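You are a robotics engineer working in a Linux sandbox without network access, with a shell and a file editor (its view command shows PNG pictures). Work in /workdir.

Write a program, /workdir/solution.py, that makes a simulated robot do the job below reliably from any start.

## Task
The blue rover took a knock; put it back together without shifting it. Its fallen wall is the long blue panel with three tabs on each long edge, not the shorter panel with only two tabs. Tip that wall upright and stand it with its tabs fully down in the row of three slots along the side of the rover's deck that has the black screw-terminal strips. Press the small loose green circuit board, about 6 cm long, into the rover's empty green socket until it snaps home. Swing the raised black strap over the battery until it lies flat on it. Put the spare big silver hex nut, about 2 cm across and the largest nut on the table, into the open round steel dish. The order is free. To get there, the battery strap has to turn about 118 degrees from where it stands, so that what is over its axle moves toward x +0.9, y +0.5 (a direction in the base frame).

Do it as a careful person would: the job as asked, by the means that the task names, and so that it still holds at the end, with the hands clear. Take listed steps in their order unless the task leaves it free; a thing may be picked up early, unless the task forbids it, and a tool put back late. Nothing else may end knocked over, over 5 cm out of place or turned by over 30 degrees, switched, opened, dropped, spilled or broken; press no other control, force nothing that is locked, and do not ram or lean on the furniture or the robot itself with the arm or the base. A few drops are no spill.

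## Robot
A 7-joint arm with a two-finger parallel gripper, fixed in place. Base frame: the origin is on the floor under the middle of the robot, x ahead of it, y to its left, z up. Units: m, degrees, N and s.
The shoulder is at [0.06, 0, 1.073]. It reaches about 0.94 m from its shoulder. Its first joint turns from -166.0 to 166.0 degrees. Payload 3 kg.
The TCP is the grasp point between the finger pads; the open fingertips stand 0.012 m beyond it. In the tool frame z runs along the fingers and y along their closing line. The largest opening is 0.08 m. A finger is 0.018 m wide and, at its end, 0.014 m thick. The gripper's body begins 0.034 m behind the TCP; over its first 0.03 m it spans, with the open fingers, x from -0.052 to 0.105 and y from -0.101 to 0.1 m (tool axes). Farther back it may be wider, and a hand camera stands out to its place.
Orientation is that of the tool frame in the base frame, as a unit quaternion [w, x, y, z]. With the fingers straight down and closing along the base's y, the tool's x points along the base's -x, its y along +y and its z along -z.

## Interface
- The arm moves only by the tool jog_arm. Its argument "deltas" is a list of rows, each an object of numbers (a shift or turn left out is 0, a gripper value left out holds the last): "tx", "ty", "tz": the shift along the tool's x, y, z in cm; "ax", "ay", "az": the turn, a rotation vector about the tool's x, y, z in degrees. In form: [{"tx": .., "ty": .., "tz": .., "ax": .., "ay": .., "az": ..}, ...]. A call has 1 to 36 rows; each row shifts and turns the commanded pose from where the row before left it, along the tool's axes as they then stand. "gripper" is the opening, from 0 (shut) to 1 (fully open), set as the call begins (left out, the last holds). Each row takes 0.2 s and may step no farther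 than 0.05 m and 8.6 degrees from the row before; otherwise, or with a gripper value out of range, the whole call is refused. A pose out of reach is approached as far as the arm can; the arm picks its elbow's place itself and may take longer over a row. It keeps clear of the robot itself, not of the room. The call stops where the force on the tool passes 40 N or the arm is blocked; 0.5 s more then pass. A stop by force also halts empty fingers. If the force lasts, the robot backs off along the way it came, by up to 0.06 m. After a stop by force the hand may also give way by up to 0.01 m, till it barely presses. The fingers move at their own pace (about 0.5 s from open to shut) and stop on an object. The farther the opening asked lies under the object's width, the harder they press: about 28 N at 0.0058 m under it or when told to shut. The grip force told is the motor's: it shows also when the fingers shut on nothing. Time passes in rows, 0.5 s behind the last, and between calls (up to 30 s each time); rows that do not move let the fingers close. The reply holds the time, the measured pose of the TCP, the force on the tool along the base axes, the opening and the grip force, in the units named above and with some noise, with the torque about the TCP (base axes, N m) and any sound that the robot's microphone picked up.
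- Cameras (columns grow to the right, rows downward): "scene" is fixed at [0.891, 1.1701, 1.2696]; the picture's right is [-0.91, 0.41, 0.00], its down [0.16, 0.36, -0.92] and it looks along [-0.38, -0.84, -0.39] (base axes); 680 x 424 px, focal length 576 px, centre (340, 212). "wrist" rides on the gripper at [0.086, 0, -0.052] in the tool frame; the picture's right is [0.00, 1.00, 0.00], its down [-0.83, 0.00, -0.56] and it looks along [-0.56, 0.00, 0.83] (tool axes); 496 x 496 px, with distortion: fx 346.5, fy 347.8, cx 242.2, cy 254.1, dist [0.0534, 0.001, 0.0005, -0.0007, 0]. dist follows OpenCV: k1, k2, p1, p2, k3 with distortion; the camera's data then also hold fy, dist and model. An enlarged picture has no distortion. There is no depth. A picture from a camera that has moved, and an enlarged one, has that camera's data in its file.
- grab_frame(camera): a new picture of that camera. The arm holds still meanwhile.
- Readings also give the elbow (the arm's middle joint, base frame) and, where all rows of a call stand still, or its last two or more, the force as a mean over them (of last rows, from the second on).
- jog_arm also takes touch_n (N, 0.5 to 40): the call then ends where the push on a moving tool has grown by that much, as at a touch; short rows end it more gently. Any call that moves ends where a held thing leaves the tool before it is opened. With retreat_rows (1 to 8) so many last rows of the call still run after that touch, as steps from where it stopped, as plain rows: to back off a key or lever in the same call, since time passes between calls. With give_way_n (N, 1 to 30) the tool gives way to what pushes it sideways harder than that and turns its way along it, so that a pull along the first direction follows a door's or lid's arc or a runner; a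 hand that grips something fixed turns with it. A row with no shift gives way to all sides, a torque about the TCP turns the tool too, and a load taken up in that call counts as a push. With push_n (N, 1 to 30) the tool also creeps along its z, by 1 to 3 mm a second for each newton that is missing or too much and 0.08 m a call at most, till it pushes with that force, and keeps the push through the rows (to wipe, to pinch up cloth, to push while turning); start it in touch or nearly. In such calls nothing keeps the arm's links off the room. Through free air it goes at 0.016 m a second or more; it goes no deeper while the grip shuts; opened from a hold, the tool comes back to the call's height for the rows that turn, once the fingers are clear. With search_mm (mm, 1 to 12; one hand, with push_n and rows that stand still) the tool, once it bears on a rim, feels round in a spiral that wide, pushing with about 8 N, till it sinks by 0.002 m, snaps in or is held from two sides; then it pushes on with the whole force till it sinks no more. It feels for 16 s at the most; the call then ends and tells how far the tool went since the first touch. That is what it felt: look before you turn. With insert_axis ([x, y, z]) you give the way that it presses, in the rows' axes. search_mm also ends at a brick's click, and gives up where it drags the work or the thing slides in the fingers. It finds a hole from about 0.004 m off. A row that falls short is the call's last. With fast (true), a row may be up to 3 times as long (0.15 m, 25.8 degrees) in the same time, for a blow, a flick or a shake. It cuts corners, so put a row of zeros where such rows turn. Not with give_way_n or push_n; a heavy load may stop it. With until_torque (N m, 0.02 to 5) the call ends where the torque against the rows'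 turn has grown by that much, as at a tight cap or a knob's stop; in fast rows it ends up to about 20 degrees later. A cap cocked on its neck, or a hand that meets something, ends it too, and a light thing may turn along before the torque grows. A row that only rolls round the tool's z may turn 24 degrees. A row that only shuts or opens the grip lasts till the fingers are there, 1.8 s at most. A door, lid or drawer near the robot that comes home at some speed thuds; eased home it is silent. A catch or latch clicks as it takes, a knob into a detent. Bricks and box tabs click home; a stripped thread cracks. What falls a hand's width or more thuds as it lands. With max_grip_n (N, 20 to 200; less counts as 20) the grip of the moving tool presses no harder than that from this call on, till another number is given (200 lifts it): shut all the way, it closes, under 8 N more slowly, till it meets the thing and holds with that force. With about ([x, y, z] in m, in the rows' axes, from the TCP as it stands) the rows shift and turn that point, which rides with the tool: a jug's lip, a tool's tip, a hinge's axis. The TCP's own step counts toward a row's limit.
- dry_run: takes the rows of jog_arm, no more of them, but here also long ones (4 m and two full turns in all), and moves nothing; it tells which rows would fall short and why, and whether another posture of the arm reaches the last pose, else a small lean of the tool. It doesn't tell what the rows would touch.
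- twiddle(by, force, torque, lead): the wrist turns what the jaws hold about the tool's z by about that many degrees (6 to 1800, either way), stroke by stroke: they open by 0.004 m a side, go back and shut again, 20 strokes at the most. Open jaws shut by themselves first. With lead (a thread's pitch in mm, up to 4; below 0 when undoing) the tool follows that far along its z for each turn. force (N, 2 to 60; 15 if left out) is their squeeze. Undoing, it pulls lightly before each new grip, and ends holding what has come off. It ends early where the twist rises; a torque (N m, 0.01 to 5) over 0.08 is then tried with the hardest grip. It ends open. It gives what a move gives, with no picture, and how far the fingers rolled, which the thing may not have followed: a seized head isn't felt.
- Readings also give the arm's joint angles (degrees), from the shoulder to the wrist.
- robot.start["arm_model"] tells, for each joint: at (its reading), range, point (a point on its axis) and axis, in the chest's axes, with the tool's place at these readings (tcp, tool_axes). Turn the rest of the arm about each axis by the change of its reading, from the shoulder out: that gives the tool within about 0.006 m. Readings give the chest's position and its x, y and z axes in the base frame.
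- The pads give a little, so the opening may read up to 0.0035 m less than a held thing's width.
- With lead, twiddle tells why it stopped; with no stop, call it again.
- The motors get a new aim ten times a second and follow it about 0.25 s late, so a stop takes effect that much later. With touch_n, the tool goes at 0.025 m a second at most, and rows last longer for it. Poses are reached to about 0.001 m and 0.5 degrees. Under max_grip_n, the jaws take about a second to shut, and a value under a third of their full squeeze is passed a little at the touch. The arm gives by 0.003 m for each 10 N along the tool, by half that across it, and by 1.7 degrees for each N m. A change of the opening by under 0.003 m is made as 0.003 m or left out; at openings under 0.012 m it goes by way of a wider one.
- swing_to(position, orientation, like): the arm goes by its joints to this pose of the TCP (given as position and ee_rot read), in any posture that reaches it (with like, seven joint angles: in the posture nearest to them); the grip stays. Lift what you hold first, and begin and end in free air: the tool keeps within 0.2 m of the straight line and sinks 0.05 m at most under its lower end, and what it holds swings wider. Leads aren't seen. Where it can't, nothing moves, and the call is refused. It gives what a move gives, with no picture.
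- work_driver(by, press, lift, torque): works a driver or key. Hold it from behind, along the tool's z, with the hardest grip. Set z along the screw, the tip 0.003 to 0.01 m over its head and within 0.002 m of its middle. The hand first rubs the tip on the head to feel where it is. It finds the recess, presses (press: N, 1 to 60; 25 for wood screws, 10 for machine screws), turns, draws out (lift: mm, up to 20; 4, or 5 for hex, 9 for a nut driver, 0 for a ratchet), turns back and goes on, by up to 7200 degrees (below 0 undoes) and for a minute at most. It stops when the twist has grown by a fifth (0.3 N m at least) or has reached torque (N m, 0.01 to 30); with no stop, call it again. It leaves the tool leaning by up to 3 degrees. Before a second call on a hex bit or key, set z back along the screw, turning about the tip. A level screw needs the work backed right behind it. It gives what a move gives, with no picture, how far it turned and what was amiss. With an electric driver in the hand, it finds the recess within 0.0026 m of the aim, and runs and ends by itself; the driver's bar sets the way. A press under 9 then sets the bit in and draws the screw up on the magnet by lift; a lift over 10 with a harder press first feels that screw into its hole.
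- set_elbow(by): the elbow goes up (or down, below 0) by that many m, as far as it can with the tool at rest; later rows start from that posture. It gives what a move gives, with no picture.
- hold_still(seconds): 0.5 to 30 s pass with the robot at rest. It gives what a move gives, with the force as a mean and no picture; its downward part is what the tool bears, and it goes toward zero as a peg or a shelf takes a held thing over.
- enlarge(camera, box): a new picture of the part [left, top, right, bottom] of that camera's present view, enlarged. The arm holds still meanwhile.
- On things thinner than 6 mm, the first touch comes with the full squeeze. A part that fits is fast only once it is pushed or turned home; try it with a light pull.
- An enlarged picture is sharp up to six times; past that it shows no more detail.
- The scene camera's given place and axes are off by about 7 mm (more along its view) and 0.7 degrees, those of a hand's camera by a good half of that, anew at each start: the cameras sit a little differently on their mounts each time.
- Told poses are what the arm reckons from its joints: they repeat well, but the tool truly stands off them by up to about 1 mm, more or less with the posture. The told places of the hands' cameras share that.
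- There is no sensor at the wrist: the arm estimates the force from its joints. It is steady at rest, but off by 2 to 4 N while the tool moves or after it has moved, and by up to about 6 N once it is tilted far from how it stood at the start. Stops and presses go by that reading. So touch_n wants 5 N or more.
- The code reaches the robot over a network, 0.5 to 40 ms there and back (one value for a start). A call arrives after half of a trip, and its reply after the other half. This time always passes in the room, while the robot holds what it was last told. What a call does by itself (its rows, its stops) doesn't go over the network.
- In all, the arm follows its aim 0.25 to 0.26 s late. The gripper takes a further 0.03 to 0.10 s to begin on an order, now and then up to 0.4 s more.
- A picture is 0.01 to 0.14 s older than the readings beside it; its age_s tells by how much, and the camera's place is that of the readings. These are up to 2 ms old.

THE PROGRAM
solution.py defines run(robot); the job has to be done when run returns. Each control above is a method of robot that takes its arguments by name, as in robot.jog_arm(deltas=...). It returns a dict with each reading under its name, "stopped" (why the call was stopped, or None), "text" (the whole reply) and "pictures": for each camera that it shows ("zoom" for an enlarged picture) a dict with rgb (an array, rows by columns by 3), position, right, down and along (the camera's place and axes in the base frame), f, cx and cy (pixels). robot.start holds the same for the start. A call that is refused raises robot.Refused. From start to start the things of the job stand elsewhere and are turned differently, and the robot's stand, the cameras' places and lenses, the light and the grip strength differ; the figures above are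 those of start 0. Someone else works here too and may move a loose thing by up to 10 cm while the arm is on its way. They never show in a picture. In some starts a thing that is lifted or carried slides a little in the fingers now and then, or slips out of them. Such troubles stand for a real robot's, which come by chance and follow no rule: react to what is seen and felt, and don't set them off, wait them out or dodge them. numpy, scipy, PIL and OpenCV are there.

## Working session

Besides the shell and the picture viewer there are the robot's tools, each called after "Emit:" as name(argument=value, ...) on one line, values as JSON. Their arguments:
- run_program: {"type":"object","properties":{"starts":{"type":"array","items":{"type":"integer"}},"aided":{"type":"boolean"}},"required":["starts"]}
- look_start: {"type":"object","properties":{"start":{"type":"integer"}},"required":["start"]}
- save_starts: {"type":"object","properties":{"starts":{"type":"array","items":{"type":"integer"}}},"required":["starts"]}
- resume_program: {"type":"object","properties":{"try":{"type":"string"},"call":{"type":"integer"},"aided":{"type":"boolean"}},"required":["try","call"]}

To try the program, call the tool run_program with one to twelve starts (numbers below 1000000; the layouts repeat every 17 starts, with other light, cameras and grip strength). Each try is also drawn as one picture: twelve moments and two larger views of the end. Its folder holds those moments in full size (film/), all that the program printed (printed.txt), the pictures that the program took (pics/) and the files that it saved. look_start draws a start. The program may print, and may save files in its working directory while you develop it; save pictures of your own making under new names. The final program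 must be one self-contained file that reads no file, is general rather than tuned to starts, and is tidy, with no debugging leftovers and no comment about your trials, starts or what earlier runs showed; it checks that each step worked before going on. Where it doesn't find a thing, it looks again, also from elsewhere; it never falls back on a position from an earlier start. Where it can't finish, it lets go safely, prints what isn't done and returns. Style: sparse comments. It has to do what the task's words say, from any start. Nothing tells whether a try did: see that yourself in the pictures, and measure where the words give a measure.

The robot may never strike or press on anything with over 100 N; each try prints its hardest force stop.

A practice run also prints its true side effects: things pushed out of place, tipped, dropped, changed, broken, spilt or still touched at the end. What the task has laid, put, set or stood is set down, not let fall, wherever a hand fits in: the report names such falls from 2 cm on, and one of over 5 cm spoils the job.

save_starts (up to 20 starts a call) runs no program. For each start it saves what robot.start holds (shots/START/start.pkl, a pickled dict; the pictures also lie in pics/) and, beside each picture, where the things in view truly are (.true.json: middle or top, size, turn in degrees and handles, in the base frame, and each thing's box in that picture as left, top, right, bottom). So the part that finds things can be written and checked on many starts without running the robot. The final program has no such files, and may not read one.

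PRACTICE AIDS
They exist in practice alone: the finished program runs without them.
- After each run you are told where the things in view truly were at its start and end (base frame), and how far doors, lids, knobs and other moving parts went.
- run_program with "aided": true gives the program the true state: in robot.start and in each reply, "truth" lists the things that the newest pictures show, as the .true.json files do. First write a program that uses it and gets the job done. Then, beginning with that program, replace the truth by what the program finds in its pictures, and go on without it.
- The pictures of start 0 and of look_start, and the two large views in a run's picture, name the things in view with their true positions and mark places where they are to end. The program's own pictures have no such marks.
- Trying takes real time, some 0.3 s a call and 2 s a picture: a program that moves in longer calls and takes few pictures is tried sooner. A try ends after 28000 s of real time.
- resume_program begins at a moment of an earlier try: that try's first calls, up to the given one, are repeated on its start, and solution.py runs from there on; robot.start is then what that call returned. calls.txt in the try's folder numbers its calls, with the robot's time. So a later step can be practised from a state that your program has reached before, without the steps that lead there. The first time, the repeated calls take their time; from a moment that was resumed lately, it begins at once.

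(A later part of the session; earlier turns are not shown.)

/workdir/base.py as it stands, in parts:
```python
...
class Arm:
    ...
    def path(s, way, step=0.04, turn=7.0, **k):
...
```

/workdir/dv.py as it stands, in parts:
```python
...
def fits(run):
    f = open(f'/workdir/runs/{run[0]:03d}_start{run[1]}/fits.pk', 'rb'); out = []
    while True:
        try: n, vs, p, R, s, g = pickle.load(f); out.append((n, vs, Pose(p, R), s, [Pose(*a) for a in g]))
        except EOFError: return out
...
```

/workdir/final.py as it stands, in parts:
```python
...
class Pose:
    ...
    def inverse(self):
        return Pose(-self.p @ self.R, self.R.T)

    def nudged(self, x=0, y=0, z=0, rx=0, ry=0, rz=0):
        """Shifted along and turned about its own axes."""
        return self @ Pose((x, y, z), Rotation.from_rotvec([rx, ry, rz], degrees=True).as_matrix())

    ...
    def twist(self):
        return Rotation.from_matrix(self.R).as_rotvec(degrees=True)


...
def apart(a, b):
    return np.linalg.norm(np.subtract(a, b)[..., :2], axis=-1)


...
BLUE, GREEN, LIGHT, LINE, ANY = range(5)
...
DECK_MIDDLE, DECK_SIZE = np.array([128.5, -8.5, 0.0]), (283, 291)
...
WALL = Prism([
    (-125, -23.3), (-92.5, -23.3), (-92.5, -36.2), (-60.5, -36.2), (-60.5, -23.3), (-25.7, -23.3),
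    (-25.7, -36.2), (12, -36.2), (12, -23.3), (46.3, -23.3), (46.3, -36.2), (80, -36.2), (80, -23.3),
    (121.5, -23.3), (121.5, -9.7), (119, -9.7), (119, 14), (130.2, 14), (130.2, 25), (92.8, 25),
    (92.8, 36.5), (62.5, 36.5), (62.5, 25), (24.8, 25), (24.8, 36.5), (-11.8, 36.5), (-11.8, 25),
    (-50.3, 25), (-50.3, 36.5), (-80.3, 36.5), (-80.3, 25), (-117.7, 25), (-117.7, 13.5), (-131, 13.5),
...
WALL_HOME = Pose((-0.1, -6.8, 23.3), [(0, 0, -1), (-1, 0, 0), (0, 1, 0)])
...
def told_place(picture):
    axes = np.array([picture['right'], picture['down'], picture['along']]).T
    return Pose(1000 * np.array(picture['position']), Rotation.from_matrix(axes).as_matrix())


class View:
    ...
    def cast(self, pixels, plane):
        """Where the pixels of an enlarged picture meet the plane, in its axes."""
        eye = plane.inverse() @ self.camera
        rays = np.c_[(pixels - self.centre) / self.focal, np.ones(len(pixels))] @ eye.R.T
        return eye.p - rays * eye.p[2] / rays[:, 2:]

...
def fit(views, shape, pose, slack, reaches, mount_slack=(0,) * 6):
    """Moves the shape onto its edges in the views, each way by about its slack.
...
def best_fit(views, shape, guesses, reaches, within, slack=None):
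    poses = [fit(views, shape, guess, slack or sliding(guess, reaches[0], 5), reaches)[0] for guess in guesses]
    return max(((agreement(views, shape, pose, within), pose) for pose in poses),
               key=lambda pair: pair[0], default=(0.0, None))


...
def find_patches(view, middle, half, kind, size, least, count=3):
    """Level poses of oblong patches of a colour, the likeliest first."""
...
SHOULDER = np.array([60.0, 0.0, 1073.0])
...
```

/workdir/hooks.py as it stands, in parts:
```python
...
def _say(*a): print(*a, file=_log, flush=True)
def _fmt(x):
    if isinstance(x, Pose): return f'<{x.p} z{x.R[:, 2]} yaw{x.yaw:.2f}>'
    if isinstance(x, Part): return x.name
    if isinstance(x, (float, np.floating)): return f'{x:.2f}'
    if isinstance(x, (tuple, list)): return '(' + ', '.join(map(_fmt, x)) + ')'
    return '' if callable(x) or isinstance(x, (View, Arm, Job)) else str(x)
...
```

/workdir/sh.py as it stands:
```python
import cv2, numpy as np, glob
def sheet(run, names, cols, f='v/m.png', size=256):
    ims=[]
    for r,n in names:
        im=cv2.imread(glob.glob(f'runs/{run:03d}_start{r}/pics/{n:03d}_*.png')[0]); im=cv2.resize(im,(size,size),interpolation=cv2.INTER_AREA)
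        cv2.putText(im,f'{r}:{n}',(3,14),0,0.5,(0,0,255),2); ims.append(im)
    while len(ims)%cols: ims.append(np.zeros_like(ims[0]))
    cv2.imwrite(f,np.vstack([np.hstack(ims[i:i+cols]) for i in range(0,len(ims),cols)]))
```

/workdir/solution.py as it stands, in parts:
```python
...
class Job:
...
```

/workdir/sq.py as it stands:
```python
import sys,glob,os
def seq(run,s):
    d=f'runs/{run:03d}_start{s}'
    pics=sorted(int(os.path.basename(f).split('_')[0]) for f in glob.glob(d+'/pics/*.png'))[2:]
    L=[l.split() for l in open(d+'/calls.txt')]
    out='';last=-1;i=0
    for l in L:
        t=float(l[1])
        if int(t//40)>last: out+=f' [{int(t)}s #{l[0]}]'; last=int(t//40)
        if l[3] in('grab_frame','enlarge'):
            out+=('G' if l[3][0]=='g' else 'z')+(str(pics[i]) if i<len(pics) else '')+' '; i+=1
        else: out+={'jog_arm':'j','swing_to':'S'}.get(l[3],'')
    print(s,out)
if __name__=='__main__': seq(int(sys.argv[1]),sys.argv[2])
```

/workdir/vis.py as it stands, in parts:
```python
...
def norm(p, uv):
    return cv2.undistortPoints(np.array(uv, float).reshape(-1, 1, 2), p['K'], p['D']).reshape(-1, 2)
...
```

```bash
cd /workdir && python3 -c "
from sh import sheet
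sheet(52,[(105,n) for n in (242,267,271,275,276,282,286,290)],4,size=400)"; cat runs/052_start105/pics/267_wrist.json | head -40; ls runs/052_start105/pics/ | grep -i true | head
```

```text
{"position": [0.6089, 0.2611, 1.0921], "right": [0.5096, -0.8605, -0.0021], "down": [-0.7842, -0.4655, 0.4102], "along": [-0.354, -0.2074, -0.912], "f": 346.5, "cx": 242.2, "cy": 254.1, "fy": 347.8, "dist": [0.0534, 0.001, 0.0005, -0.0007, 0], "model": "radial", "age_s": 0.031}
```

View /workdir/v/m.png

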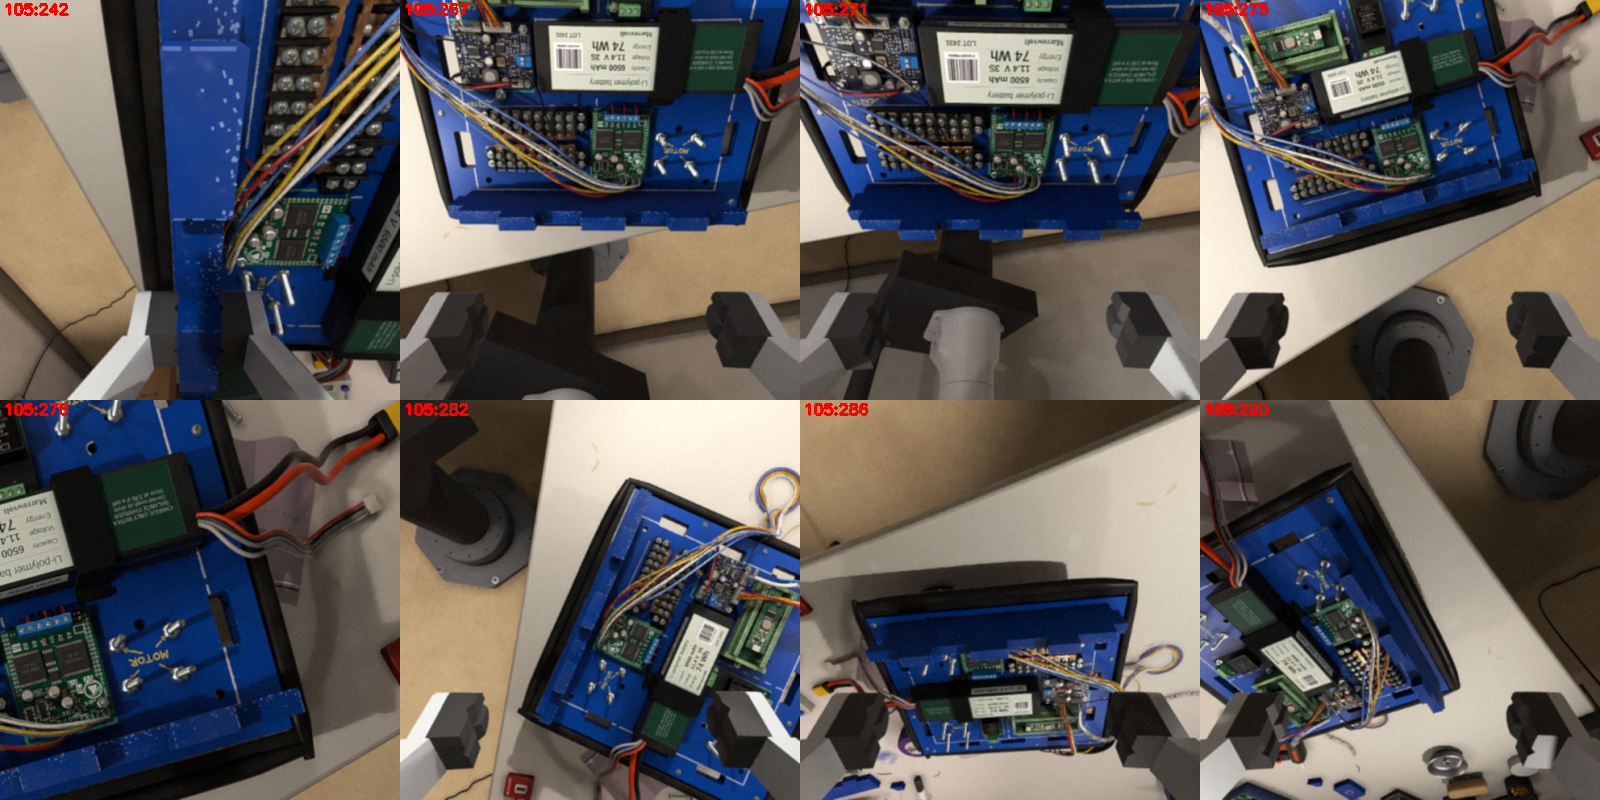

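```bash
cd /workdir && cat > homechk.py <<'EOF'
import json, sys, glob, os, cv2, numpy as np
from multiprocessing import Pool
from final import *
def pics(d):
    return sorted((int(os.path.basename(f).split('_')[0]), f) for f in glob.glob(d+'/pics/*.png'))
def load(f, corr=Pose(), gap=80):
    j=json.load(open(f[:-4]+'.json')); j['rgb']=cv2.imread(f)[...,::-1]
    return View(j, told_place(j)@corr, gap)
def setup(d):
    P=[(n,f) for n,f in pics(d) if n>1]
    views=[load(f) for n,f in P[:6] if n<40]
    v=views[0]
    spot=v.cast(np.array([v.centre]),Pose((0,0,825)))[0]+(0,0,825)
    patches=find_patches(v, spot, 280, BLUE, DECK_SIZE, 0.15, 1)
    guesses=[patches[0].nudged(rz=yaw).nudged(*-DECK_MIDDLE) for yaw in range(0,360,90)]
    s,rover=best_fit([v], rover_edges, guesses, (14,10,6,4,2,1),1,(20,20,8,0,0,5))
    rover,corr=fit(views, rover_edges, rover, (20,20,8,0,0,5),(24,18,14,11,8,6,4,3,2,1.5,1),(4,4,8,0.6,0.6,0.6))
    return P,rover,corr
def pairs(P,rover,corr):
    home=rover@WALL_HOME; out=[]
    for (n,f),(m,g) in zip(P,P[1:]):
        if 'wrist' in f and 'wrist' in g:
            c=[told_place(json.load(open(x[:-4]+'.json'))) for x in (f,g)]
            if all(np.linalg.norm(x((0,0,270))-home.p)<12 for x in c) and abs(c[0].tilt-24)<4 and abs(c[1].tilt-44)<4: out.append((n,f,g))
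    return out
def one(d):
    try:
        P,rover,corr=setup(d); home=rover@WALL_HOME; res=[]
        for n,f,g in pairs(P,rover,corr)[:1]:
            views=[load(f,corr),load(g,corr)]
            score,pose=best_fit(views, wall_top_edges,[home],(6,4,2,1),0.8,(2,4,1,0.5,0.5,2))
            off=home.inverse()@pose
            res.append(f'{n} score {score:.2f} dev {abs(off(WALL.points)-WALL.points).max():.1f} p {off.p.round(1)} tw {off.twist.round(1)}')
        return d+' '+' | '.join(res)
    except Exception as e: return d+' '+repr(e)
if __name__=='__main__':
    ds=[d for r in sys.argv[1:] for d in sorted(glob.glob(f'runs/{r}_start*'))]
    for l in Pool(4).map(one,ds): print(l)
EOF
nproc; time python3 homechk.py 052 045 046
```

```text
2
runs/052_start100 309 score 0.82 dev 1.7 p [-0.9  0.8 -0.7] tw [ 0.6 -0.4 -0.2]
runs/052_start101 230 score 0.84 dev 1.6 p [-0.2  1.  -0.8] tw [ 0.9  0.1 -0.2]
runs/052_start102 262 score 0.83 dev 1.8 p [ 0.4  0.8 -1. ] tw [ 1.   0.2 -0. ]
runs/052_start103 418 score 0.85 dev 1.7 p [-0.8  0.9 -0.9] tw [ 0.9 -0.2  0.1]
runs/052_start104 238 score 0.82 dev 1.5 p [ 0.6  1.  -1.1] tw [ 0.5 -0.   0.1]
runs/052_start105 267 score 0.82 dev 1.7 p [-0.7  1.3 -1.2] tw [ 0.4  0.2 -0.1]
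runs/052_start106 233 score 0.98 dev 1.5 p [ 1.   1.3 -0.5] tw [ 0.  -0.  -0.1]
runs/052_start107 344 score 0.84 dev 1.8 p [-1.1  1.2 -1.2] tw [ 0.7 -0.1 -0.2]
runs/052_start108 223 score 0.84 dev 2.0 p [-0.9  0.8 -1.4] tw [ 0.8 -0.1 -0.1]
runs/052_start109 233 score 0.86 dev 1.4 p [-0.1  0.8 -0.1] tw [0.5 0.  0.2]
runs/052_start110 252 score 0.83 dev 2.3 p [ 0.1  1.6 -0.8] tw [ 0.5 -0.  -0.3]
runs/052_start111 266 score 0.85 dev 1.4 p [-0.8  1.  -0.9] tw [ 0.6  0.1 -0. ]
runs/045_start46 286 score 0.80 dev 2.1 p [-0.1  1.3 -1.1] tw [ 0.4 -0.  -0.3]
runs/045_start47 260 score 0.84 dev 1.3 p [-0.4  1.2 -0.4] tw [ 0.9 -0.2 -0. ]
runs/045_start48 251 score 0.77 dev 2.4 p [ 0.7  0.5 -1.3] tw [ 1.2 -0.2 -0.1]
runs/045_start49 276 score 0.86 dev 1.9 p [-0.4  1.3 -1.1] tw [ 0.7 -0.1 -0.2]
runs/045_start50 246 score 0.85 dev 1.1 p [-0.4  0.9 -0.5] tw [ 0.8 -0.   0. ]
runs/045_start51 259 score 0.83 dev 1.7 p [-0.4  0.5 -0.9] tw [0.8 0.2 0.1]
runs/045_start52 247 score 0.81 dev 1.9 p [ 0.8  1.5 -1.4] tw [ 0.3 -0.2 -0.1]
runs/045_start53 317 score 0.83 dev 2.1 p [-0.7  0.9 -1. ] tw [ 0.9 -0.4  0.1]
runs/045_start54 257 score 0.84 dev 2.0 p [ 0.7  1.5 -1.7] tw [ 0.4 -0.   0. ]
runs/045_start55 245 score 0.85 dev 1.1 p [-0.9  1.1 -0. ] tw [ 0.4 -0.2  0. ]
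runs/045_start56 226 score 0.85 dev 1.7 p [ 0.4  1.4 -0.9] tw [ 0.4 -0.1 -0.1]
runs/045_start57 410 score 0.94 dev 3.1 p [2.9 0.6 0.7] tw [ 0.5  0.  -0.3]
runs/046_start10067 239 score 0.84 dev 1.6 p [-0.6  1.  -0.7] tw [ 0.8  0.2 -0. ]
runs/046_start1058 284 score 0.85 dev 1.7 p [ 0.5  1.1 -1.4] tw [ 0.  -0.1  0. ]
runs/046_start11068 398 score 0.83 dev 2.1 p [ 0.3  1.  -0.9] tw [ 0.5 -0.4 -0. ]
runs/046_start12069 275 score 0.84 dev 1.1 p [-0.4  0.8 -0.7] tw [0.6 0.  0.1]
runs/046_start2059 271 score 0.85 dev 1.8 p [-0.   1.5 -1.4] tw [ 0.3 -0.1 -0.1]
runs/046_start3060 229 score 0.82 dev 1.7 p [-1.   1.3 -1.1] tw [ 0.5  0.2 -0.1]
runs/046_start4061 330 score 0.82 dev 1.9 p [-0.5  1.8 -1.4] tw [ 0.4 -0.1  0. ]
runs/046_start5062 277 score 0.83 dev 1.7 p [-1.1  1.1 -1.1] tw [0.8 0.1 0.1]
runs/046_start6063 247 score 0.88 dev 1.3 p [-1.2  1.2 -0.5] tw [ 0.5 -0.1 -0. ]
runs/046_start7064 234 score 0.83 dev 1.1 p [-0.1  0.7 -0.7] tw [ 0.3 -0.1  0. ]
runs/046_start8065 425 score 0.81 dev 1.7 p [-1.3  1.4 -0.8] tw [ 0.5 -0.3 -0.1]
runs/046_start9066 239 score 0.80 dev 2.0 p [ 1.1  1.1 -1.4] tw [0.7 0.1 0.2]
real	0m12.611s
user	0m23.635s
sys	0m0.678s
```

```bash
cd /workdir && cat > homechk2.py <<'EOF'
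from homechk import *
def one(d):
    try:
        P,rover,corr=setup(d); res=[]
        n,f,g=pairs(P,rover,corr)[0]
        trip=[P[i:i+3] for i in range(len(P)-2) if P[i+2][0]<n and 'wrist' in P[i][1] and 'zoom' in P[i+1][1] and 'zoom' in P[i+2][1]
              and np.linalg.norm(told_place(json.load(open(P[i][1][:-4]+'.json'))).p-rover((0,15,127)))<95][-1]
        views=[load(x,corr) for _,x in trip]
        s,r2=best_fit(views, rover_edges,[rover],(5,3,2,1,0.7),0.6,(3,3,1,0,0,0.5))
        o=rover.inverse()@r2
        home=r2@WALL_HOME
        views=[load(f,corr),load(g,corr)]
        score,pose=best_fit(views, wall_top_edges,[home],(6,4,2,1),0.8,(2,4,1,0.5,0.5,2))
        off=home.inverse()@pose
        return f'{d[5:]} rov {s:.2f} {o.p.round(1)} {o.yaw:.2f} | score {score:.2f} dev {abs(off(WALL.points)-WALL.points).max():.1f} p {off.p.round(1)} tw {off.twist.round(1)}'
    except Exception as e: return d+' '+repr(e)
if __name__=='__main__':
    ds=[d for r in sys.argv[1:] for d in sorted(glob.glob(f'runs/{r}_start*'))]
    for l in Pool(2).map(one,ds): print(l)
EOF
python3 homechk2.py 052 045 046
```

```text
052_start100 rov 0.98 [ 0.  -0.1 -0.4] -0.11 | score 0.82 dev 1.7 p [-1.   1.2 -0.6] tw [ 0.6 -0.2 -0.2]
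052_start101 rov 0.97 [-0.1  0.1 -0.6] -0.07 | score 0.84 dev 2.1 p [-0.1  1.6 -0.9] tw [ 0.8  0.2 -0.2]
052_start102 rov 0.95 [-0.2 -0.1 -0.2] -0.07 | score 0.83 dev 2.1 p [ 0.3  0.9 -1.2] tw [ 0.9  0.3 -0. ]
052_start103 rov 0.92 [ 0.5  1.3 -0.2] -0.18 | score 0.85 dev 1.5 p [ 0.5  1.1 -0.5] tw [0.9 0.  0.1]
052_start104 rov 0.95 [-0.  -0.1 -0.1] -0.04 | score 0.82 dev 1.5 p [ 0.5  1.2 -1.2] tw [0.5 0.  0.1]
052_start105 rov 0.93 [0.1 0.6 0.2] -0.03 | score 0.82 dev 1.6 p [-0.1  1.1 -1.1] tw [ 0.4  0.2 -0.1]
052_start106 rov 0.95 [ 0.2 -0.3 -0.2] -0.10 | score 0.98 dev 1.7 p [ 0.7  1.5 -0.3] tw [ 0.   0.1 -0.1]
052_start107 rov 0.93 [-0.2  0.5 -0.2] -0.10 | score 0.84 dev 1.8 p [-0.6  1.3 -1.4] tw [ 0.7 -0.  -0.2]
052_start108 rov 0.95 [-0.1  0.4 -0.1] -0.09 | score 0.84 dev 2.0 p [-0.5  0.9 -1.5] tw [ 0.8 -0.  -0.1]
052_start109 rov 0.98 [-0.2  0.5 -0.2] -0.03 | score 0.87 dev 1.6 p [ 0.5  1.  -0.3] tw [0.5 0.  0.2]
052_start110 rov 0.97 [-0.  -0.6 -0.5] -0.07 | score 0.84 dev 2.8 p [-0.5  2.1 -0.8] tw [ 0.5  0.  -0.3]
052_start111 rov 0.95 [-0.5  0.5 -0.3] 0.07 | score 0.85 dev 1.8 p [-0.2  1.4 -1.3] tw [ 0.6  0.1 -0. ]
045_start46 rov 0.95 [ 0.  -0.4 -0.2] -0.09 | score 0.80 dev 2.3 p [-0.5  1.5 -1.1] tw [ 0.4  0.1 -0.3]
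045_start47 rov 0.95 [ 0.4  0.8 -0.1] -0.07 | score 0.84 dev 1.4 p [ 0.4  1.2 -0. ] tw [ 0.9 -0.1 -0. ]
045_start48 rov 0.98 [-0.  -0.6 -0.3] -0.06 | score 0.77 dev 2.3 p [ 0.1  0.8 -1.4] tw [ 1.2 -0.1 -0.1]
045_start49 rov 0.95 [ 0.3  0.4 -0.4] -0.10 | score 0.86 dev 2.4 p [-0.1  1.7 -0.9] tw [ 0.7  0.  -0.2]
045_start50 rov 0.95 [-0.4 -0.  -0.4] -0.07 | score 0.85 dev 1.5 p [-0.4  1.2 -0.9] tw [0.8 0.  0. ]
045_start51 rov 0.96 [-0.6 -0.1 -0.1] -0.04 | score 0.83 dev 2.4 p [-0.5  0.6 -1.5] tw [0.8 0.2 0.1]
045_start52 rov 0.95 [-0.4 -0.3 -0.1] -0.07 | score 0.81 dev 2.1 p [ 0.5  1.7 -1.7] tw [ 0.3 -0.1 -0.1]
045_start53 rov 0.91 [ 0.  -0.6 -0.2] -0.02 | score 0.83 dev 2.1 p [-1.3  1.  -1. ] tw [ 0.9 -0.4  0.1]
045_start54 rov 0.95 [ 0.  -0.2 -0.1] -0.07 | score 0.84 dev 2.0 p [ 0.5  1.6 -1.7] tw [0.4 0.  0. ]
045_start55 rov 0.94 [-0.1  0.5  0.2] -0.05 | score 0.85 dev 0.9 p [-0.4  0.8 -0.1] tw [ 0.4 -0.1  0. ]
045_start56 rov 0.95 [ 0.2 -0.2 -0.2] -0.05 | score 0.85 dev 1.7 p [ 0.2  1.5 -0.7] tw [ 0.4 -0.  -0.1]
045_start57 rov 0.95 [ 0.4 -2.5 -0.3] -0.27 | score 0.94 dev 1.9 p [0.4 1.  1. ] tw [ 0.6  0.3 -0.3]
046_start10067 rov 0.96 [-0.4 -0.2 -0.2] -0.03 | score 0.84 dev 2.0 p [-0.7  1.2 -1.1] tw [ 0.8  0.3 -0. ]
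046_start1058 rov 0.92 [-0.5  0.1  0. ] 0.00 | score 0.85 dev 2.2 p [ 0.6  1.1 -1.9] tw [-0.  -0.1  0. ]
046_start11068 rov 0.95 [-0.1 -0.1 -0.4] -0.40 | score 0.82 dev 1.5 p [ 0.2  1.4 -1.1] tw [ 0.5 -0.  -0. ]
046_start12069 rov 0.92 [-0.   0.6 -0.1] -0.03 | score 0.84 dev 1.2 p [ 0.2  0.9 -0.7] tw [0.6 0.  0.1]
046_start2059 rov 0.92 [ 0.7  0.9 -0.5] -0.00 | score 0.85 dev 2.2 p [ 0.8  2.  -0.7] tw [ 0.4 -0.1 -0.1]
046_start3060 rov 0.95 [ 0.1  0.5 -0.6] -0.06 | score 0.82 dev 2.2 p [-0.5  1.8 -1.1] tw [ 0.5  0.3 -0.1]
046_start4061 rov 0.97 [-0.1  0.2  0.3] -0.04 | score 0.82 dev 1.9 p [-0.3  1.5 -1.5] tw [ 0.4 -0.1  0. ]
046_start5062 rov 0.95 [-0.3  0.6 -0.1] -0.11 | score 0.83 dev 2.1 p [-0.6  1.2 -1.4] tw [0.8 0.2 0.1]
046_start6063 rov 0.91 [-0.3  0.4 -0. ] 0.00 | score 0.88 dev 1.3 p [-0.8  1.2 -0.8] tw [ 0.5 -0.1 -0. ]
046_start7064 rov 0.94 [-0.1  0.1 -0.3] -0.04 | score 0.83 dev 1.1 p [-0.   1.  -0.8] tw [ 0.3 -0.1  0. ]
046_start8065 rov 0.94 [-0.5  0.2 -0.1] -0.07 | score 0.81 dev 2.0 p [-1.1  1.5 -1.3] tw [ 0.5 -0.2 -0.1]
046_start9066 rov 0.94 [0.2 0.1 0. ] 0.04 | score 0.80 dev 1.7 p [ 1.2  1.1 -1.2] tw [0.7 0.  0.2]
```

```bash
cd /workdir && cat > homechk3.py <<'EOF'
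from homechk import *
def one(d):
    P,rover,corr=setup(d)
    n,f,g=pairs(P,rover,corr)[0]
    rng=np.random.default_rng(0); out=[]
    for i in range(int(os.environ.get('N',30))):
        c=corr.nudged(*rng.normal(0,1,6)*[.2,.2,.2,.03,.03,.03])
        home=rover.nudged(*rng.normal(0,1,6)*[.5,.5,.3,0,0,.1])@WALL_HOME
        views=[load(f,c),load(g,c)]
        score,pose=best_fit(views, wall_top_edges,[home],(6,4,2,1),0.8,(2,4,1,0.5,0.5,2))
        off=home.inverse()@pose
        out.append((score,abs(off(WALL.points)-WALL.points).max(),*off.p,*off.twist))
    out=np.array(out); bad=(out[:,0]<=0.6)|(out[:,1]>=4)
    return f'{d[5:]} bad {bad.sum()} min score {out[:,0].min():.2f} max dev {out[:,1].max():.1f} {out[bad][:2].round(1).tolist()}'
if __name__=='__main__':
    ds=[d for r in sys.argv[1:] for d in sorted(glob.glob(f'runs/{r}*'))]
    for l in Pool(2).map(one,ds): print(l)
EOF
python3 homechk3.py 052; cat runs/052_start105/printed.txt; for n in 267 271; do cat runs/052_start105/pics/${n}_wrist.json; echo; done
```

```text
052_start100 bad 0 min score 0.81 max dev 2.8 []
052_start101 bad 0 min score 0.83 max dev 2.5 []
052_start102 bad 0 min score 0.82 max dev 2.8 []
052_start103 bad 0 min score 0.84 max dev 2.9 []
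052_start104 bad 0 min score 0.80 max dev 2.7 []
052_start105 bad 0 min score 0.80 max dev 2.7 []
052_start106 bad 0 min score 0.96 max dev 2.8 []
052_start107 bad 0 min score 0.82 max dev 2.9 []
052_start108 bad 0 min score 0.83 max dev 3.1 []
052_start109 bad 0 min score 0.85 max dev 2.2 []
052_start110 bad 0 min score 0.83 max dev 2.9 []
052_start111 bad 0 min score 0.85 max dev 2.4 []
Not done, the wall is not in its slots: the wall was not found
{"position": [0.6089, 0.2611, 1.0921], "right": [0.5096, -0.8605, -0.0021], "down": [-0.7842, -0.4655, 0.4102], "along": [-0.354, -0.2074, -0.912], "f": 346.5, "cx": 242.2, "cy": 254.1, "fy": 347.8, "dist": [0.0534, 0.001, 0.0005, -0.0007, 0], "model": "radial", "age_s": 0.031}
{"position": [0.6749, 0.301, 1.0408], "right": [0.5134, -0.8581, 0.0041], "down": [-0.6164, -0.3655, 0.6974], "along": [-0.597, -0.3606, -0.7166], "f": 346.5, "cx": 242.2, "cy": 254.1, "fy": 347.8, "dist": [0.0534, 0.001, 0.0005, -0.0007, 0], "model": "radial", "age_s": 0.02}
```

```bash
cd /workdir && cat > t_cal.py <<'EOF'
from homechk import *
d='runs/052_start105'
P=[(n,f) for n,f in pics(d) if n>1]
sc=load(d+'/pics/001_scene.png',gap=None)
spot=[p.p for p in find_patches(sc,np.array([600,0,825.]),700,BLUE,DECK_SIZE,0.1) if 300<apart(p.p,SHOULDER)<850][0]
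print(spot)
rng=np.random.default_rng(0)
for i in range(12):
    views=[load(f) for n,f in P[:6]]
    v=views[0]
    sp=spot+(rng.normal(0,3,3)*[1,1,0] if i else 0)
    patches=find_patches(v, sp, 280, BLUE, DECK_SIZE, 0.15, 1)
    guesses=[patches[0].nudged(rz=yaw).nudged(*-DECK_MIDDLE) for yaw in range(0,360,90)]
    s,rover=best_fit([v], rover_edges, guesses, (14,10,6,4,2,1),1,(20,20,8,0,0,5))
    rover,corr=fit(views, rover_edges, rover, (20,20,8,0,0,5),(24,18,14,11,8,6,4,3,2,1.5,1),(4,4,8,0.6,0.6,0.6))
    views=[load(d+f'/pics/{x}.png',corr) for x in ('216_wrist','217_zoom','218_zoom')]
    s,r2=best_fit(views, rover_edges,[rover],(5,3,2,1,0.7),0.6,(3,3,1,0,0,0.5))
    home=r2@WALL_HOME
    views=[load(d+f'/pics/{x}.png',corr) for x in ('267_wrist','271_wrist')]
    score,pose=best_fit(views, wall_top_edges,[home],(6,4,2,1),0.8,(2,4,1,0.5,0.5,2))
    off=home.inverse()@pose
    print(rover.p.round(1),corr.p.round(2),corr.twist.round(2),home.p.round(1),round(score,2),abs(off(WALL.points)-WALL.points).max().round(1))
for n in (267,271): print(load(d+f'/pics/{n}_wrist.png',corr).camera((0,0,270)).round(1))
print(load(d+f'/pics/275_wrist.png',corr).camera((0,0,390)).round(1))
EOF
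python3 t_cal.py; cat hooks.py | head -60; cat mk.sh
```

```text
[612.95 274.85 825.  ]
[509.7 210.  824.3] [-2.13  0.55  0.91] [ 0.08  0.48 -0.1 ] [512.9 204.6 847.8] 0.82 1.6
[509.7 210.  824.3] [-2.13  0.55  0.91] [ 0.08  0.48 -0.1 ] [512.9 204.6 847.8] 0.82 1.6
[509.7 210.  824.3] [-2.13  0.55  0.91] [ 0.08  0.48 -0.1 ] [512.9 204.6 847.8] 0.82 1.6
[509.7 210.  824.3] [-2.13  0.55  0.91] [ 0.08  0.48 -0.1 ] [512.9 204.6 847.8] 0.82 1.6
[509.7 210.  824.3] [-2.13  0.55  0.91] [ 0.08  0.48 -0.1 ] [512.9 204.6 847.8] 0.82 1.6
[509.7 210.  824.3] [-2.13  0.55  0.91] [ 0.08  0.48 -0.1 ] [512.9 204.6 847.8] 0.82 1.6
[509.7 210.  824.3] [-2.13  0.55  0.91] [ 0.08  0.48 -0.1 ] [512.9 204.6 847.8] 0.82 1.6
[509.7 210.  824.3] [-2.13  0.55  0.91] [ 0.08  0.48 -0.1 ] [512.9 204.6 847.8] 0.82 1.6
[509.7 210.  824.3] [-2.13  0.55  0.91] [ 0.08  0.48 -0.1 ] [512.9 204.6 847.8] 0.82 1.6
[509.7 210.  824.3] [-2.13  0.55  0.91] [ 0.08  0.48 -0.1 ] [512.9 204.6 847.8] 0.82 1.6
[509.7 210.  824.3] [-2.13  0.55  0.91] [ 0.08  0.48 -0.1 ] [512.9 204.6 847.8] 0.82 1.6
[509.7 210.  824.3] [-2.13  0.55  0.91] [ 0.08  0.48 -0.1 ] [512.9 204.6 847.8] 0.82 1.6
[513.  204.7 845.1]
[513.1 203.1 846.8]
[512.9 203.8 738.8]


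import pickle as _pk
np.set_printoptions(precision=2, suppress=True, linewidth=200)
_views, _log = [], open('trace.txt', 'w')
def _say(*a): print(*a, file=_log, flush=True)
def _fmt(x):
    if isinstance(x, Pose): return f'<{x.p} z{x.R[:, 2]} yaw{x.yaw:.2f}>'
    if isinstance(x, Part): return x.name
    if isinstance(x, (float, np.floating)): return f'{x:.2f}'
    if isinstance(x, (tuple, list)): return '(' + ', '.join(map(_fmt, x)) + ')'
    return '' if callable(x) or isinstance(x, (View, Arm, Job)) else str(x)
def _keep(look):
    def wrapped(self, *a, **k):
        v = look(self, *a, **k); n = len(_views); _views.append(1); v.n = n
        d = dict(v.__dict__, rgb=v.rgb.astype(np.uint8), camera=(v.camera.p, v.camera.R), tool=(self.pose.p, self.pose.R))
        _pk.dump(d, open(f'v{n:03d}.pkl', 'wb'))
        return v
    return wrapped
Arm.look = _keep(Arm.look)
def _trace(owner, name, after):
    f = getattr(owner, name)
    def wrapped(self, *a, **k):
        try: r = f(self, *a, **k)
        except Exception as e:
            _say(f'{name}{_fmt(a)} RAISED {e!r}'); raise
        _say(f'v{len(_views) - 1} {name} {after(self, a, r)}'); return r
    setattr(owner, name, wrapped)
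def _state(s): return f'at {s.pose.p} j{s.joints[0]:.0f},{s.joints[2]:.0f} F{s.force} gap {s.gap:.1f} {(s.stopped or "")[11:45]}'
def _err(s, g): e = g.inverse() @ s.pose; return f'err {e.p} {e.twist}'
_trace(Arm, 'feel_to', lambda s, a, r: f'{r} ' + _err(s, a[0]) + ' ' + _state(s))
_trace(Arm, 'settle', lambda s, a, r: _err(s, a[0]))
_trace(Arm, 'press', lambda s, a, r: f'{a} ' + _state(s))
_trace(Arm, 'rub', lambda s, a, r: _state(s))
_trace(Arm, 'grip', lambda s, a, r: f'{_fmt(a)} ' + _state(s))
_trace(Job, 'calibrate', lambda s, a, r: f'{_fmt(s.rover)} mount {s.arm.mount.p}')
_trace(Job, 'locate', lambda s, a, r: f'{a[0].name} {_fmt(a[0].pose)} rel {s.rover.inverse()(a[0].pose.p)}')
_trace(Job, 'measure_rover', lambda s, a, r: _fmt(s.rover.inverse() @ r))
_trace(Job, 'trace_board', lambda s, a, r: f'{r} ' + _fmt((s.rover @ SEAT).inverse() @ s.board.pose))
for _n in ('fetch_board', 'strap_is_flat', 'nut_is_in_dish', 'wall_in_hand', 'take', 'shut_strap', 'stow_nut', 'seat_board', 'tip_wall', 'stand_wall', 'wall_is_home', 'shift_wall', 'find_rover', 'board_is_on'):
    if hasattr(Job, _n): _trace(Job, _n, lambda s, a, r: f'{_fmt(a[:1])} -> {_fmt(r)}')
_recover = Job.recover
def _recover2(self):
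    import sys
    print('T:', str(sys.exc_info()[1]).replace('something is ', '').replace('a move ended early (stopped in row', '(')[:38], (self.rover or Pose()).inverse()(self.arm.pose.p).round()); _recover(self)
Job.recover = _recover2
_bf = best_fit
def best_fit(views, shape, guesses, *a, **k):
    s, p = _bf(views, shape, guesses, *a, **k)
    name = {id(WALL): 'wall', id(BOARD): 'board', id(NUT): 'nut', id(dish_edges): 'dish', id(rover_edges): 'rover', id(wall_top_edges): 'top'}.get(id(shape), '?')
    _say(f'   fit {name} v{getattr(views[0], "n", -1)} {s:.2f} {_fmt(p)}')
    if p is not None: _pk.dump((name, [getattr(v, 'n', -1) for v in views], p.p, p.R, s, [(g.p, g.R) for g in guesses]), open('fits.pk', 'ab'))
    return s, p
_read = Arm.read
def _read2(self, reply):
    _read(self, reply); self.force = np.array(reply['ft_force'])
    if reply.get('heard') or (reply['stopped'] and 'changed by as much' not in reply['stopped']): _say('  !!', reply.get('heard'), reply['stopped'], _state(self))
Arm.read = _read2
for _n in ('trace_wall', 'find_wall'):
    _trace(Job, _n, lambda s, a, r: f'{r} {_fmt(s.rover.inverse() @ s.wall.pose)} x{(s.rover.inverse() @ s.wall.pose).R[:, 0]}')
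#!/bin/sh
cd /workdir; cat src/*.py > final.py; cat final.py hooks.py > solution.py; python3 -m pyflakes final.py 2>/dev/null; python3 -c "import final"
```

```bash
cd /workdir && ./mk.sh && cat >> solution.py <<'EOF'
_home = Job.wall_is_home
def _home2(self):
    r = _home(self)
    if self.wall_home:
        _say('HOME', _fmt(self.wall_home), r, 'gap', self.arm.gap, 'mount', self.arm.mount.p, self.arm.mount.twist)
        print('HOME', r)
        if not r: raise SystemExit
    return r
Job.wall_is_home = _home2
_run = run
def run(robot):
    try: _run(robot)
    except SystemExit: print('stopped')
EOF
tail -5 solution.py
```

```text
Job.wall_is_home = _home2
_run = run
def run(robot):
    try: _run(robot)
    except SystemExit: print('stopped')
```

Emit:
run_program(starts=[105], aided=false)

```text
start 105: the program ran to its end; ended at 322 s after 226 calls; force stops 0; side effects: none; picture: runs/053_start105/film.png
truly, at the start (base frame, m): slotted wall panel middle [0.269, 0.447, 0.746], turned -60.0 degrees; far deck slots top [0.508, 0.211, 0.812], turned 120.0 degrees; rover chassis middle [0.574, 0.358, 0.805], turned 120.0 degrees; battery strap middle [0.61, 0.198, 0.88], turned to 120.0 degrees (shut -3.0, open 170.0); nut middle [0.403, 0.544, 0.744], turned 135.0 degrees; steel parts dish middle [0.359, 0.651, 0.752], turned -41.0 degrees; controller module middle [0.446, 0.474, 0.742], turned 135.0 degrees; motor nut middle [0.573, 0.17, 0.827], turned 120.0 degrees
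truly, at the end (base frame, m): slotted wall panel middle [0.512, 0.205, 0.849], turned 120.0 degrees; far deck slots top [0.508, 0.211, 0.812], turned 120.0 degrees; rover chassis middle [0.574, 0.358, 0.805], turned 120.0 degrees; battery strap middle [0.651, 0.222, 0.852], turned to -0.4 degrees (shut -3.0, open 170.0); nut middle [0.359, 0.65, 0.751], turned 135.0 degrees; steel parts dish middle [0.359, 0.651, 0.752], turned -41.0 degrees; rover battery middle [0.636, 0.236, 0.839], turned 120.0 degrees; light switch middle [0.585, 0.317, 0.837], slid to 0.0 (shut 0.0, open 0.003); reverse switch middle [0.588, 0.319, 0.837], slid to 0.0 (shut 0.0, open 0.003); controller module middle [0.64, 0.341, 0.849], turned 120.0 degrees; test button middle [0.577, 0.333, 0.835], slid to -0.0 (shut 0.0, open 0.001); motor nut middle [0.595, 0.183, 0.827], turned 120.0 degrees; caster nut middle [0.553, 0.326, 0.827], turned 120.0 degrees; motor nut middle [0.573, 0.17, 0.827], turned 120.0 degrees; motor nut middle [0.611, 0.155, 0.827], turned 120.0 degrees; caster nut middle [0.601, 0.354, 0.827], turned 120.0 degrees
truly, parts that move: battery strap turns from -3 (shut) to 170 (open) degrees: 120 at the start, -0.4 to 120 on the way, -0.4 at the end; drive wheel turns from 0 (shut) to 360 (open) degrees: 0 at the start, 0 to 0 on the way, 0 at the end; test button slides from 0 (shut) to 1 (open) mm: -0 at the start, -0 to -0 on the way, -0 at the end; brass wool slides from 0 (shut) to 11 (open) mm: -0 at the start, -0 to -0 on the way, -0 at the end; work lamp switch slides from 0 (shut) to 8 (open) mm: 8 at the start, 8 to 8 on the way, 8 at the end; glue gun switch slides from 0 (shut) to 8 (open) mm: 0 at the start, 0 to 0 on the way, 0 at the end; reverse switch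 slides from 0 (shut) to 3 (open) mm: 0 at the start, 0 to 0 on the way, 0 at the end; light switch slides from 0 (shut) to 3 (open) mm: 0 at the start, 0 to 0 on the way, 0 at the end
HOME True
HOME True
```

```bash
cd /workdir && python3 sq.py 053 105 | fold -w 220; tail -32 runs/053_start105/trace.txt | cut -c1-200; tail -42 runs/053_start105/calls.txt | tr '\n' ';'
```

```text
105  [0s #1]G1 jjG7 jG11 jG16 jG21 jG25 jG30 jj [41s #30]jjjjjG44 jG50 z51 z52 jjG58 z59 z60 z61 z62 jG67 z68  [80s #59]jz73 jjjz81 jjjjG90 z91 z92 jG96 z97 jG102 z103  [121s #89]jz108 jjjjjjjjjjG126 z127 jz131 jz136 jz1
40  [162s #120]jjjjjjjjjG156 z157 jG161 z162 jjG168  [200s #145]jjjjjjjjG181 z182 z183 jG189 jjG193 G194  [247s #168]jG198 jG201 jG204 jG207 jjjjjjjjjjj [280s #197]jjjG233 jG237 jG241 jjG247 z248 z249 jjG254  [321s #224]
jG258 
v36 tip_wall () -> None
   fit rover v37 0.95 <[508.2  211.39 825.2 ] z[0. 0. 1.] yaw30.27>
v39 measure_rover <[ 0.18  0.49 -0.26] z[0. 0. 1.] yaw-0.06>
   fit wall v40 1.00 <[304.94 466.99 776.65] z[0.87 0.5  0.  ] yaw119.92>
v40 feel_to True err [-0.61  0.04  0.85] [-0.45  0.13  0.17] at [304.6 467.5 807.3] j16,44 F[0.  3.1 1.3] gap 40.2 
v40 grip (0) at [304.6 467.6 807.4] j16,44 F[0.3 3.1 1.4] gap 12.5 
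v40 take (wall) -> None
  pattern 0 0 0.51 at0 0.51
  pattern 0 0 0.51 at0 0.51
  pattern 0 0 0.52 at0 0.52
  pattern 0 0 0.50 at0 0.50
v46 settle err [-0.21  0.1   0.34] [-0.1   0.06  0.09]
v46 feel_to True err [ 0.3  -0.18  4.44] [-0.1   0.06  0.09] at [511.7 205.1 887.5] j45,-20 F[ 1.   1.7 -1. ] gap 12.5 
v46 feel_to True err [-0.5   0.06 -0.46] [0.11 0.2  0.03] at [512.  204.7 879.7] j45,-20 F[-0.2  0.1  2.3] gap 12.5 row 9: the force on the tool chang
v46 press (8,) at [512.5 204.5 879.6] j45,-20 F[-0.1  1.   5.5] gap 12.5 
v46 grip (19.50) at [512.4 204.4 879.6] j45,-20 F[0.7 0.8 0.8] gap 19.5 
v46 slot_wall 
v46 stand_wall () -> None
   fit top v47 0.80 <[512.68 205.78 850.59] z[-0.86 -0.5  -0.  ] yaw-59.86>
v48 wall_is_home () -> True
HOME <[511.54 205.47 848.5 ] z[-0.86 -0.5   0.  ] yaw-59.73> True gap 79.60000000000001 mount [ 85.35  -1.82 -52.16] [-26.99 -26.4   86.97]
v49 strap_is_flat () -> True
  unreachable <[ 319.61  636.32 1039.33] z[ 0.53  0.19 -0.83] yaw20.28> 0 []
  unreachable <[ 321.51  668.41 1039.33] z[ 0.51 -0.24 -0.83] yaw-24.72> 0 []
  unreachable <[ 334.68  616.04 1039.33] z[ 0.32  0.46 -0.83] yaw55.28> 0 []
   fit dish v51 0.95 <[358.91 650.04 740.46] z[0. 0. 1.] yaw-0.02>
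v51 locate dish <[358.91 650.04 740.46] z[0. 0. 1.] yaw-0.02> rel [ 92.83 454.49 -85.  ]
   fit nut v52 0.93 <[359.14 649.84 751.46] z[0. 0. 1.] yaw-14.97>
v52 nut_is_in_dish () -> True
   fit top v53 0.84 <[512.58 206.02 850.14] z[-0.87 -0.5  -0.01] yaw-59.95>
v54 wall_is_home () -> True
HOME <[511.54 205.47 848.5 ] z[-0.86 -0.5   0.  ] yaw-59.73> True gap 79.60000000000001 mount [ 85.35  -1.82 -52.16] [-26.99 -26.4   86.97]
185 265.1 s hold_still;186 266.0 s jog_arm;187 267.0 s hold_still;188 268.0 s jog_arm;189 269.0 s hold_still;190 269.9 s jog_arm;191 270.9 s hold_still;192 271.9 s jog_arm;193 273.6 s jog_arm;194 276.0 s jog_arm;195 277.5 s jog_arm;196 279.1 s jog_arm;197 280.8 s jog_arm;198 280.8 s dry_run;199 288.5 s jog_arm;200 290.7 s jog_arm;201 291.7 s hold_still;202 291.7 s grab_frame;203 291.7 s dry_run;204 293.5 s jog_arm;205 294.5 s hold_still;206 294.5 s grab_frame;207 294.6 s dry_run;208 297.1 s jog_arm;209 298.1 s hold_still;210 298.1 s grab_frame;211 298.2 s dry_run;212 306.0 s jog_arm;213 307.9 s jog_arm;214 309.0 s hold_still;215 309.0 s grab_frame;216 309.1 s enlarge;217 309.1 s enlarge;218 309.2 s dry_run;219 316.9 s jog_arm;220 318.2 s jog_arm;221 319.3 s hold_still;222 319.3 s grab_frame;223 319.3 s dry_run;224 321.1 s jog_arm;225 322.1 s hold_still;226 322.1 s grab_frame;
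```

```bash
cd /workdir && grep -E "calibrate|fit rover" runs/053_start105/trace.txt; python3 - <<'EOF'
from homechk import *
import pickle
np.set_printoptions(precision=2,suppress=True)
P,rover,corr=setup('runs/053_start105'); print(rover.p, corr.p, corr.twist)
d='runs/053_start105'
for k,n in ((0,7),(1,11),(2,16),(47,233),(48,237)):
    v=pickle.load(open(f'{d}/v{k:03d}.pkl','rb'))
    w=load(f'{d}/pics/{n:03d}_wrist.png', corr if k>6 else Pose())
    o=w.camera.inverse()@Pose(*v['camera'])
    print(k,o.p,o.twist,abs(v['rgb']-w.rgb).max(), v['focal'],w.focal,v['centre'],w.centre)
EOF
python3 homechk2.py 053
```

```text
   fit rover v0 0.85 <[506.88 209.75 824.89] z[0. 0. 1.] yaw30.38>
v5 calibrate <[508.29 210.87 825.46] z[0. 0. 1.] yaw30.33> mount [ 85.35  -1.82 -52.16]
   fit rover v22 0.87 <[507.88 211.33 825.45] z[0. 0. 1.] yaw30.22>
   fit rover v37 0.95 <[508.2  211.39 825.2 ] z[0. 0. 1.] yaw30.27>
[509.67 209.88 824.23] [-2.12  0.46  0.96] [ 0.08  0.47 -0.09]
0 [-0.86 -0.36  0.81] [ 0.09 -0.04 -0.06] 0.0 [346.5 347.8] [346.5 347.8] [241.7 253.6] [241.7 253.6]
1 [-0.85 -0.15  0.45] [ 0.05 -0.07 -0.06] 0.0 [346.5 347.8] [346.5 347.8] [241.7 253.6] [241.7 253.6]
2 [0.81 0.04 0.3 ] [-0.06 -0.06 -0.05] 0.0 [346.5 347.8] [346.5 347.8] [241.7 253.6] [241.7 253.6]
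47 [-0.95  1.38 -0.55] [ 0.05 -0.17  0.02] 0.0 [346.5 347.8] [346.5 347.8] [241.7 253.6] [241.7 253.6]
48 [-0.6   1.95  0.05] [ 0.03 -0.05  0.03] 0.0 [346.5 347.8] [346.5 347.8] [241.7 253.6] [241.7 253.6]
053_start105 rov 0.95 [-0.1  0.7  0.1] -0.04 | score 0.80 dev 1.7 p [ 0.6  1.  -1.1] tw [ 0.4 -0.2  0. ]
```

```bash
cd /workdir && python3 - <<'EOF'
import pickle,glob,numpy as np
from final import *
np.set_printoptions(precision=1,suppress=True,linewidth=200)
rows=[]
for f in sorted(glob.glob('runs/*/fits.pk')):
    h=open(f,'rb')
    while True:
        try: r=pickle.load(h)
        except EOFError: break
        if r[0]=='top' and len(r)>5:
            home=Pose(*r[5][0]); off=home.inverse()@Pose(r[2],r[3])
            d=off(WALL.points)-WALL.points
            rows.append((f[5:-8],r[4],abs(d).max(),abs(d).max(0),off.p,off.twist))
print(len(rows))
dev=np.array([r[2] for r in rows]); print(np.percentile(dev,[10,50,75,90,97,100]))
for r in sorted(rows,key=lambda r:-r[2])[:22]: print(r[0],f'{r[1]:.2f} {r[2]:.1f}',*r[3:])
print('mean',np.mean([r[4] for r in rows],0),np.std([r[4] for r in rows],0),np.mean([r[5] for r in rows],0),np.std([r[5] for r in rows],0))
print('scores',np.sort([r[1] for r in rows])[:10].round(2).tolist())
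EOF
```

```text
63
[1.3 1.8 2.1 2.3 2.5 2.6]
026_start11 0.84 2.6 [0.3 2.6 1.9] [-0.2  2.3 -1.6] [ 0.5  0.  -0.1]
033_start22 0.80 2.6 [1.4 2.6 2.2] [-1.2  1.9 -1.7] [ 0.6 -0.1 -0.3]
026_start13 0.82 2.5 [0.8 2.5 1.6] [-0.6  1.9 -0.9] [ 0.2 -0.3 -0.3]
044_start45 0.80 2.4 [0.3 2.4 2.3] [-0.1  1.7 -1.8] [ 0.4 -0.1 -0.3]
041_start0 0.83 2.4 [0.6 1.6 2.4] [-0.5  1.3 -1.6] [ 0.4 -0.3 -0.1]
044_start38 0.79 2.4 [0.9 1.7 2.4] [ 0.7  1.2 -1.6] [ 0.4 -0.3 -0.2]
033_start23 0.90 2.3 [1.4 2.3 1.4] [-1.3  1.9 -0.8] [ 0.3 -0.2 -0.2]
031_start2 0.82 2.3 [0.1 2.3 1.8] [ 0.1  2.2 -1.5] [ 0.2 -0.1 -0. ]
033_start29 0.95 2.2 [1.1 2.2 1.6] [-1.   1.8 -0.8] [-0.4 -0.3 -0.2]
053_start105 0.80 2.2 [0.3 2.2 1.5] [ 0.3  2.1 -1.1] [ 0.2 -0.1 -0. ]
044_start38 0.79 2.2 [1.  1.9 2.2] [ 0.9  1.4 -1.5] [ 0.3 -0.3 -0.2]
031_start3 0.82 2.2 [0.1 1.3 2.2] [-0.1  1.1 -1.7] [ 0.4 -0.1  0.1]
041_start14 0.85 2.2 [0.5 2.  2.2] [ 0.3  1.6 -1.6] [ 0.2 -0.2 -0.2]
041_start5 0.80 2.2 [0.1 1.1 2.2] [-0.   1.  -1.2] [0.7 0.3 0. ]
033_start27 0.80 2.1 [0.7 1.7 2.1] [ 0.6  1.5 -1.6] [ 0.6  0.2 -0.1]
033_start30 0.80 2.1 [0.3 1.5 2.1] [ 0.2  1.3 -1.1] [ 0.6 -0.4  0.1]
033_start32 0.83 2.1 [0.3 2.1 1.2] [-0.2  1.6 -0.8] [ 0.4  0.1 -0.2]
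033_start22 0.82 2.1 [1.1 1.9 2.1] [-1.1  1.8 -1.6] [ 0.6  0.1 -0. ]
033_start30 0.80 2.1 [0.3 1.4 2.1] [ 0.2  1.3 -1.1] [ 0.6 -0.3  0. ]
053_start105 0.84 2.0 [0.2 2.  1.8] [ 0.   1.6 -1.2] [ 0.4 -0.2 -0.2]
041_start3 0.81 2.0 [0.2 1.2 2. ] [ 0.2  1.  -1.5] [ 0.7 -0.   0.1]
033_start28 0.84 2.0 [0.4 1.6 2. ] [ 0.2  0.8 -1.2] [0.9 0.2 0.3]
mean [-0.2  1.2 -1. ] [0.6 0.4 0.4] [ 0.6 -0.  -0. ] [0.3 0.2 0.1]
scores [0.75, 0.77, 0.77, 0.78, 0.78, 0.78, 0.79, 0.79, 0.79, 0.79]
```

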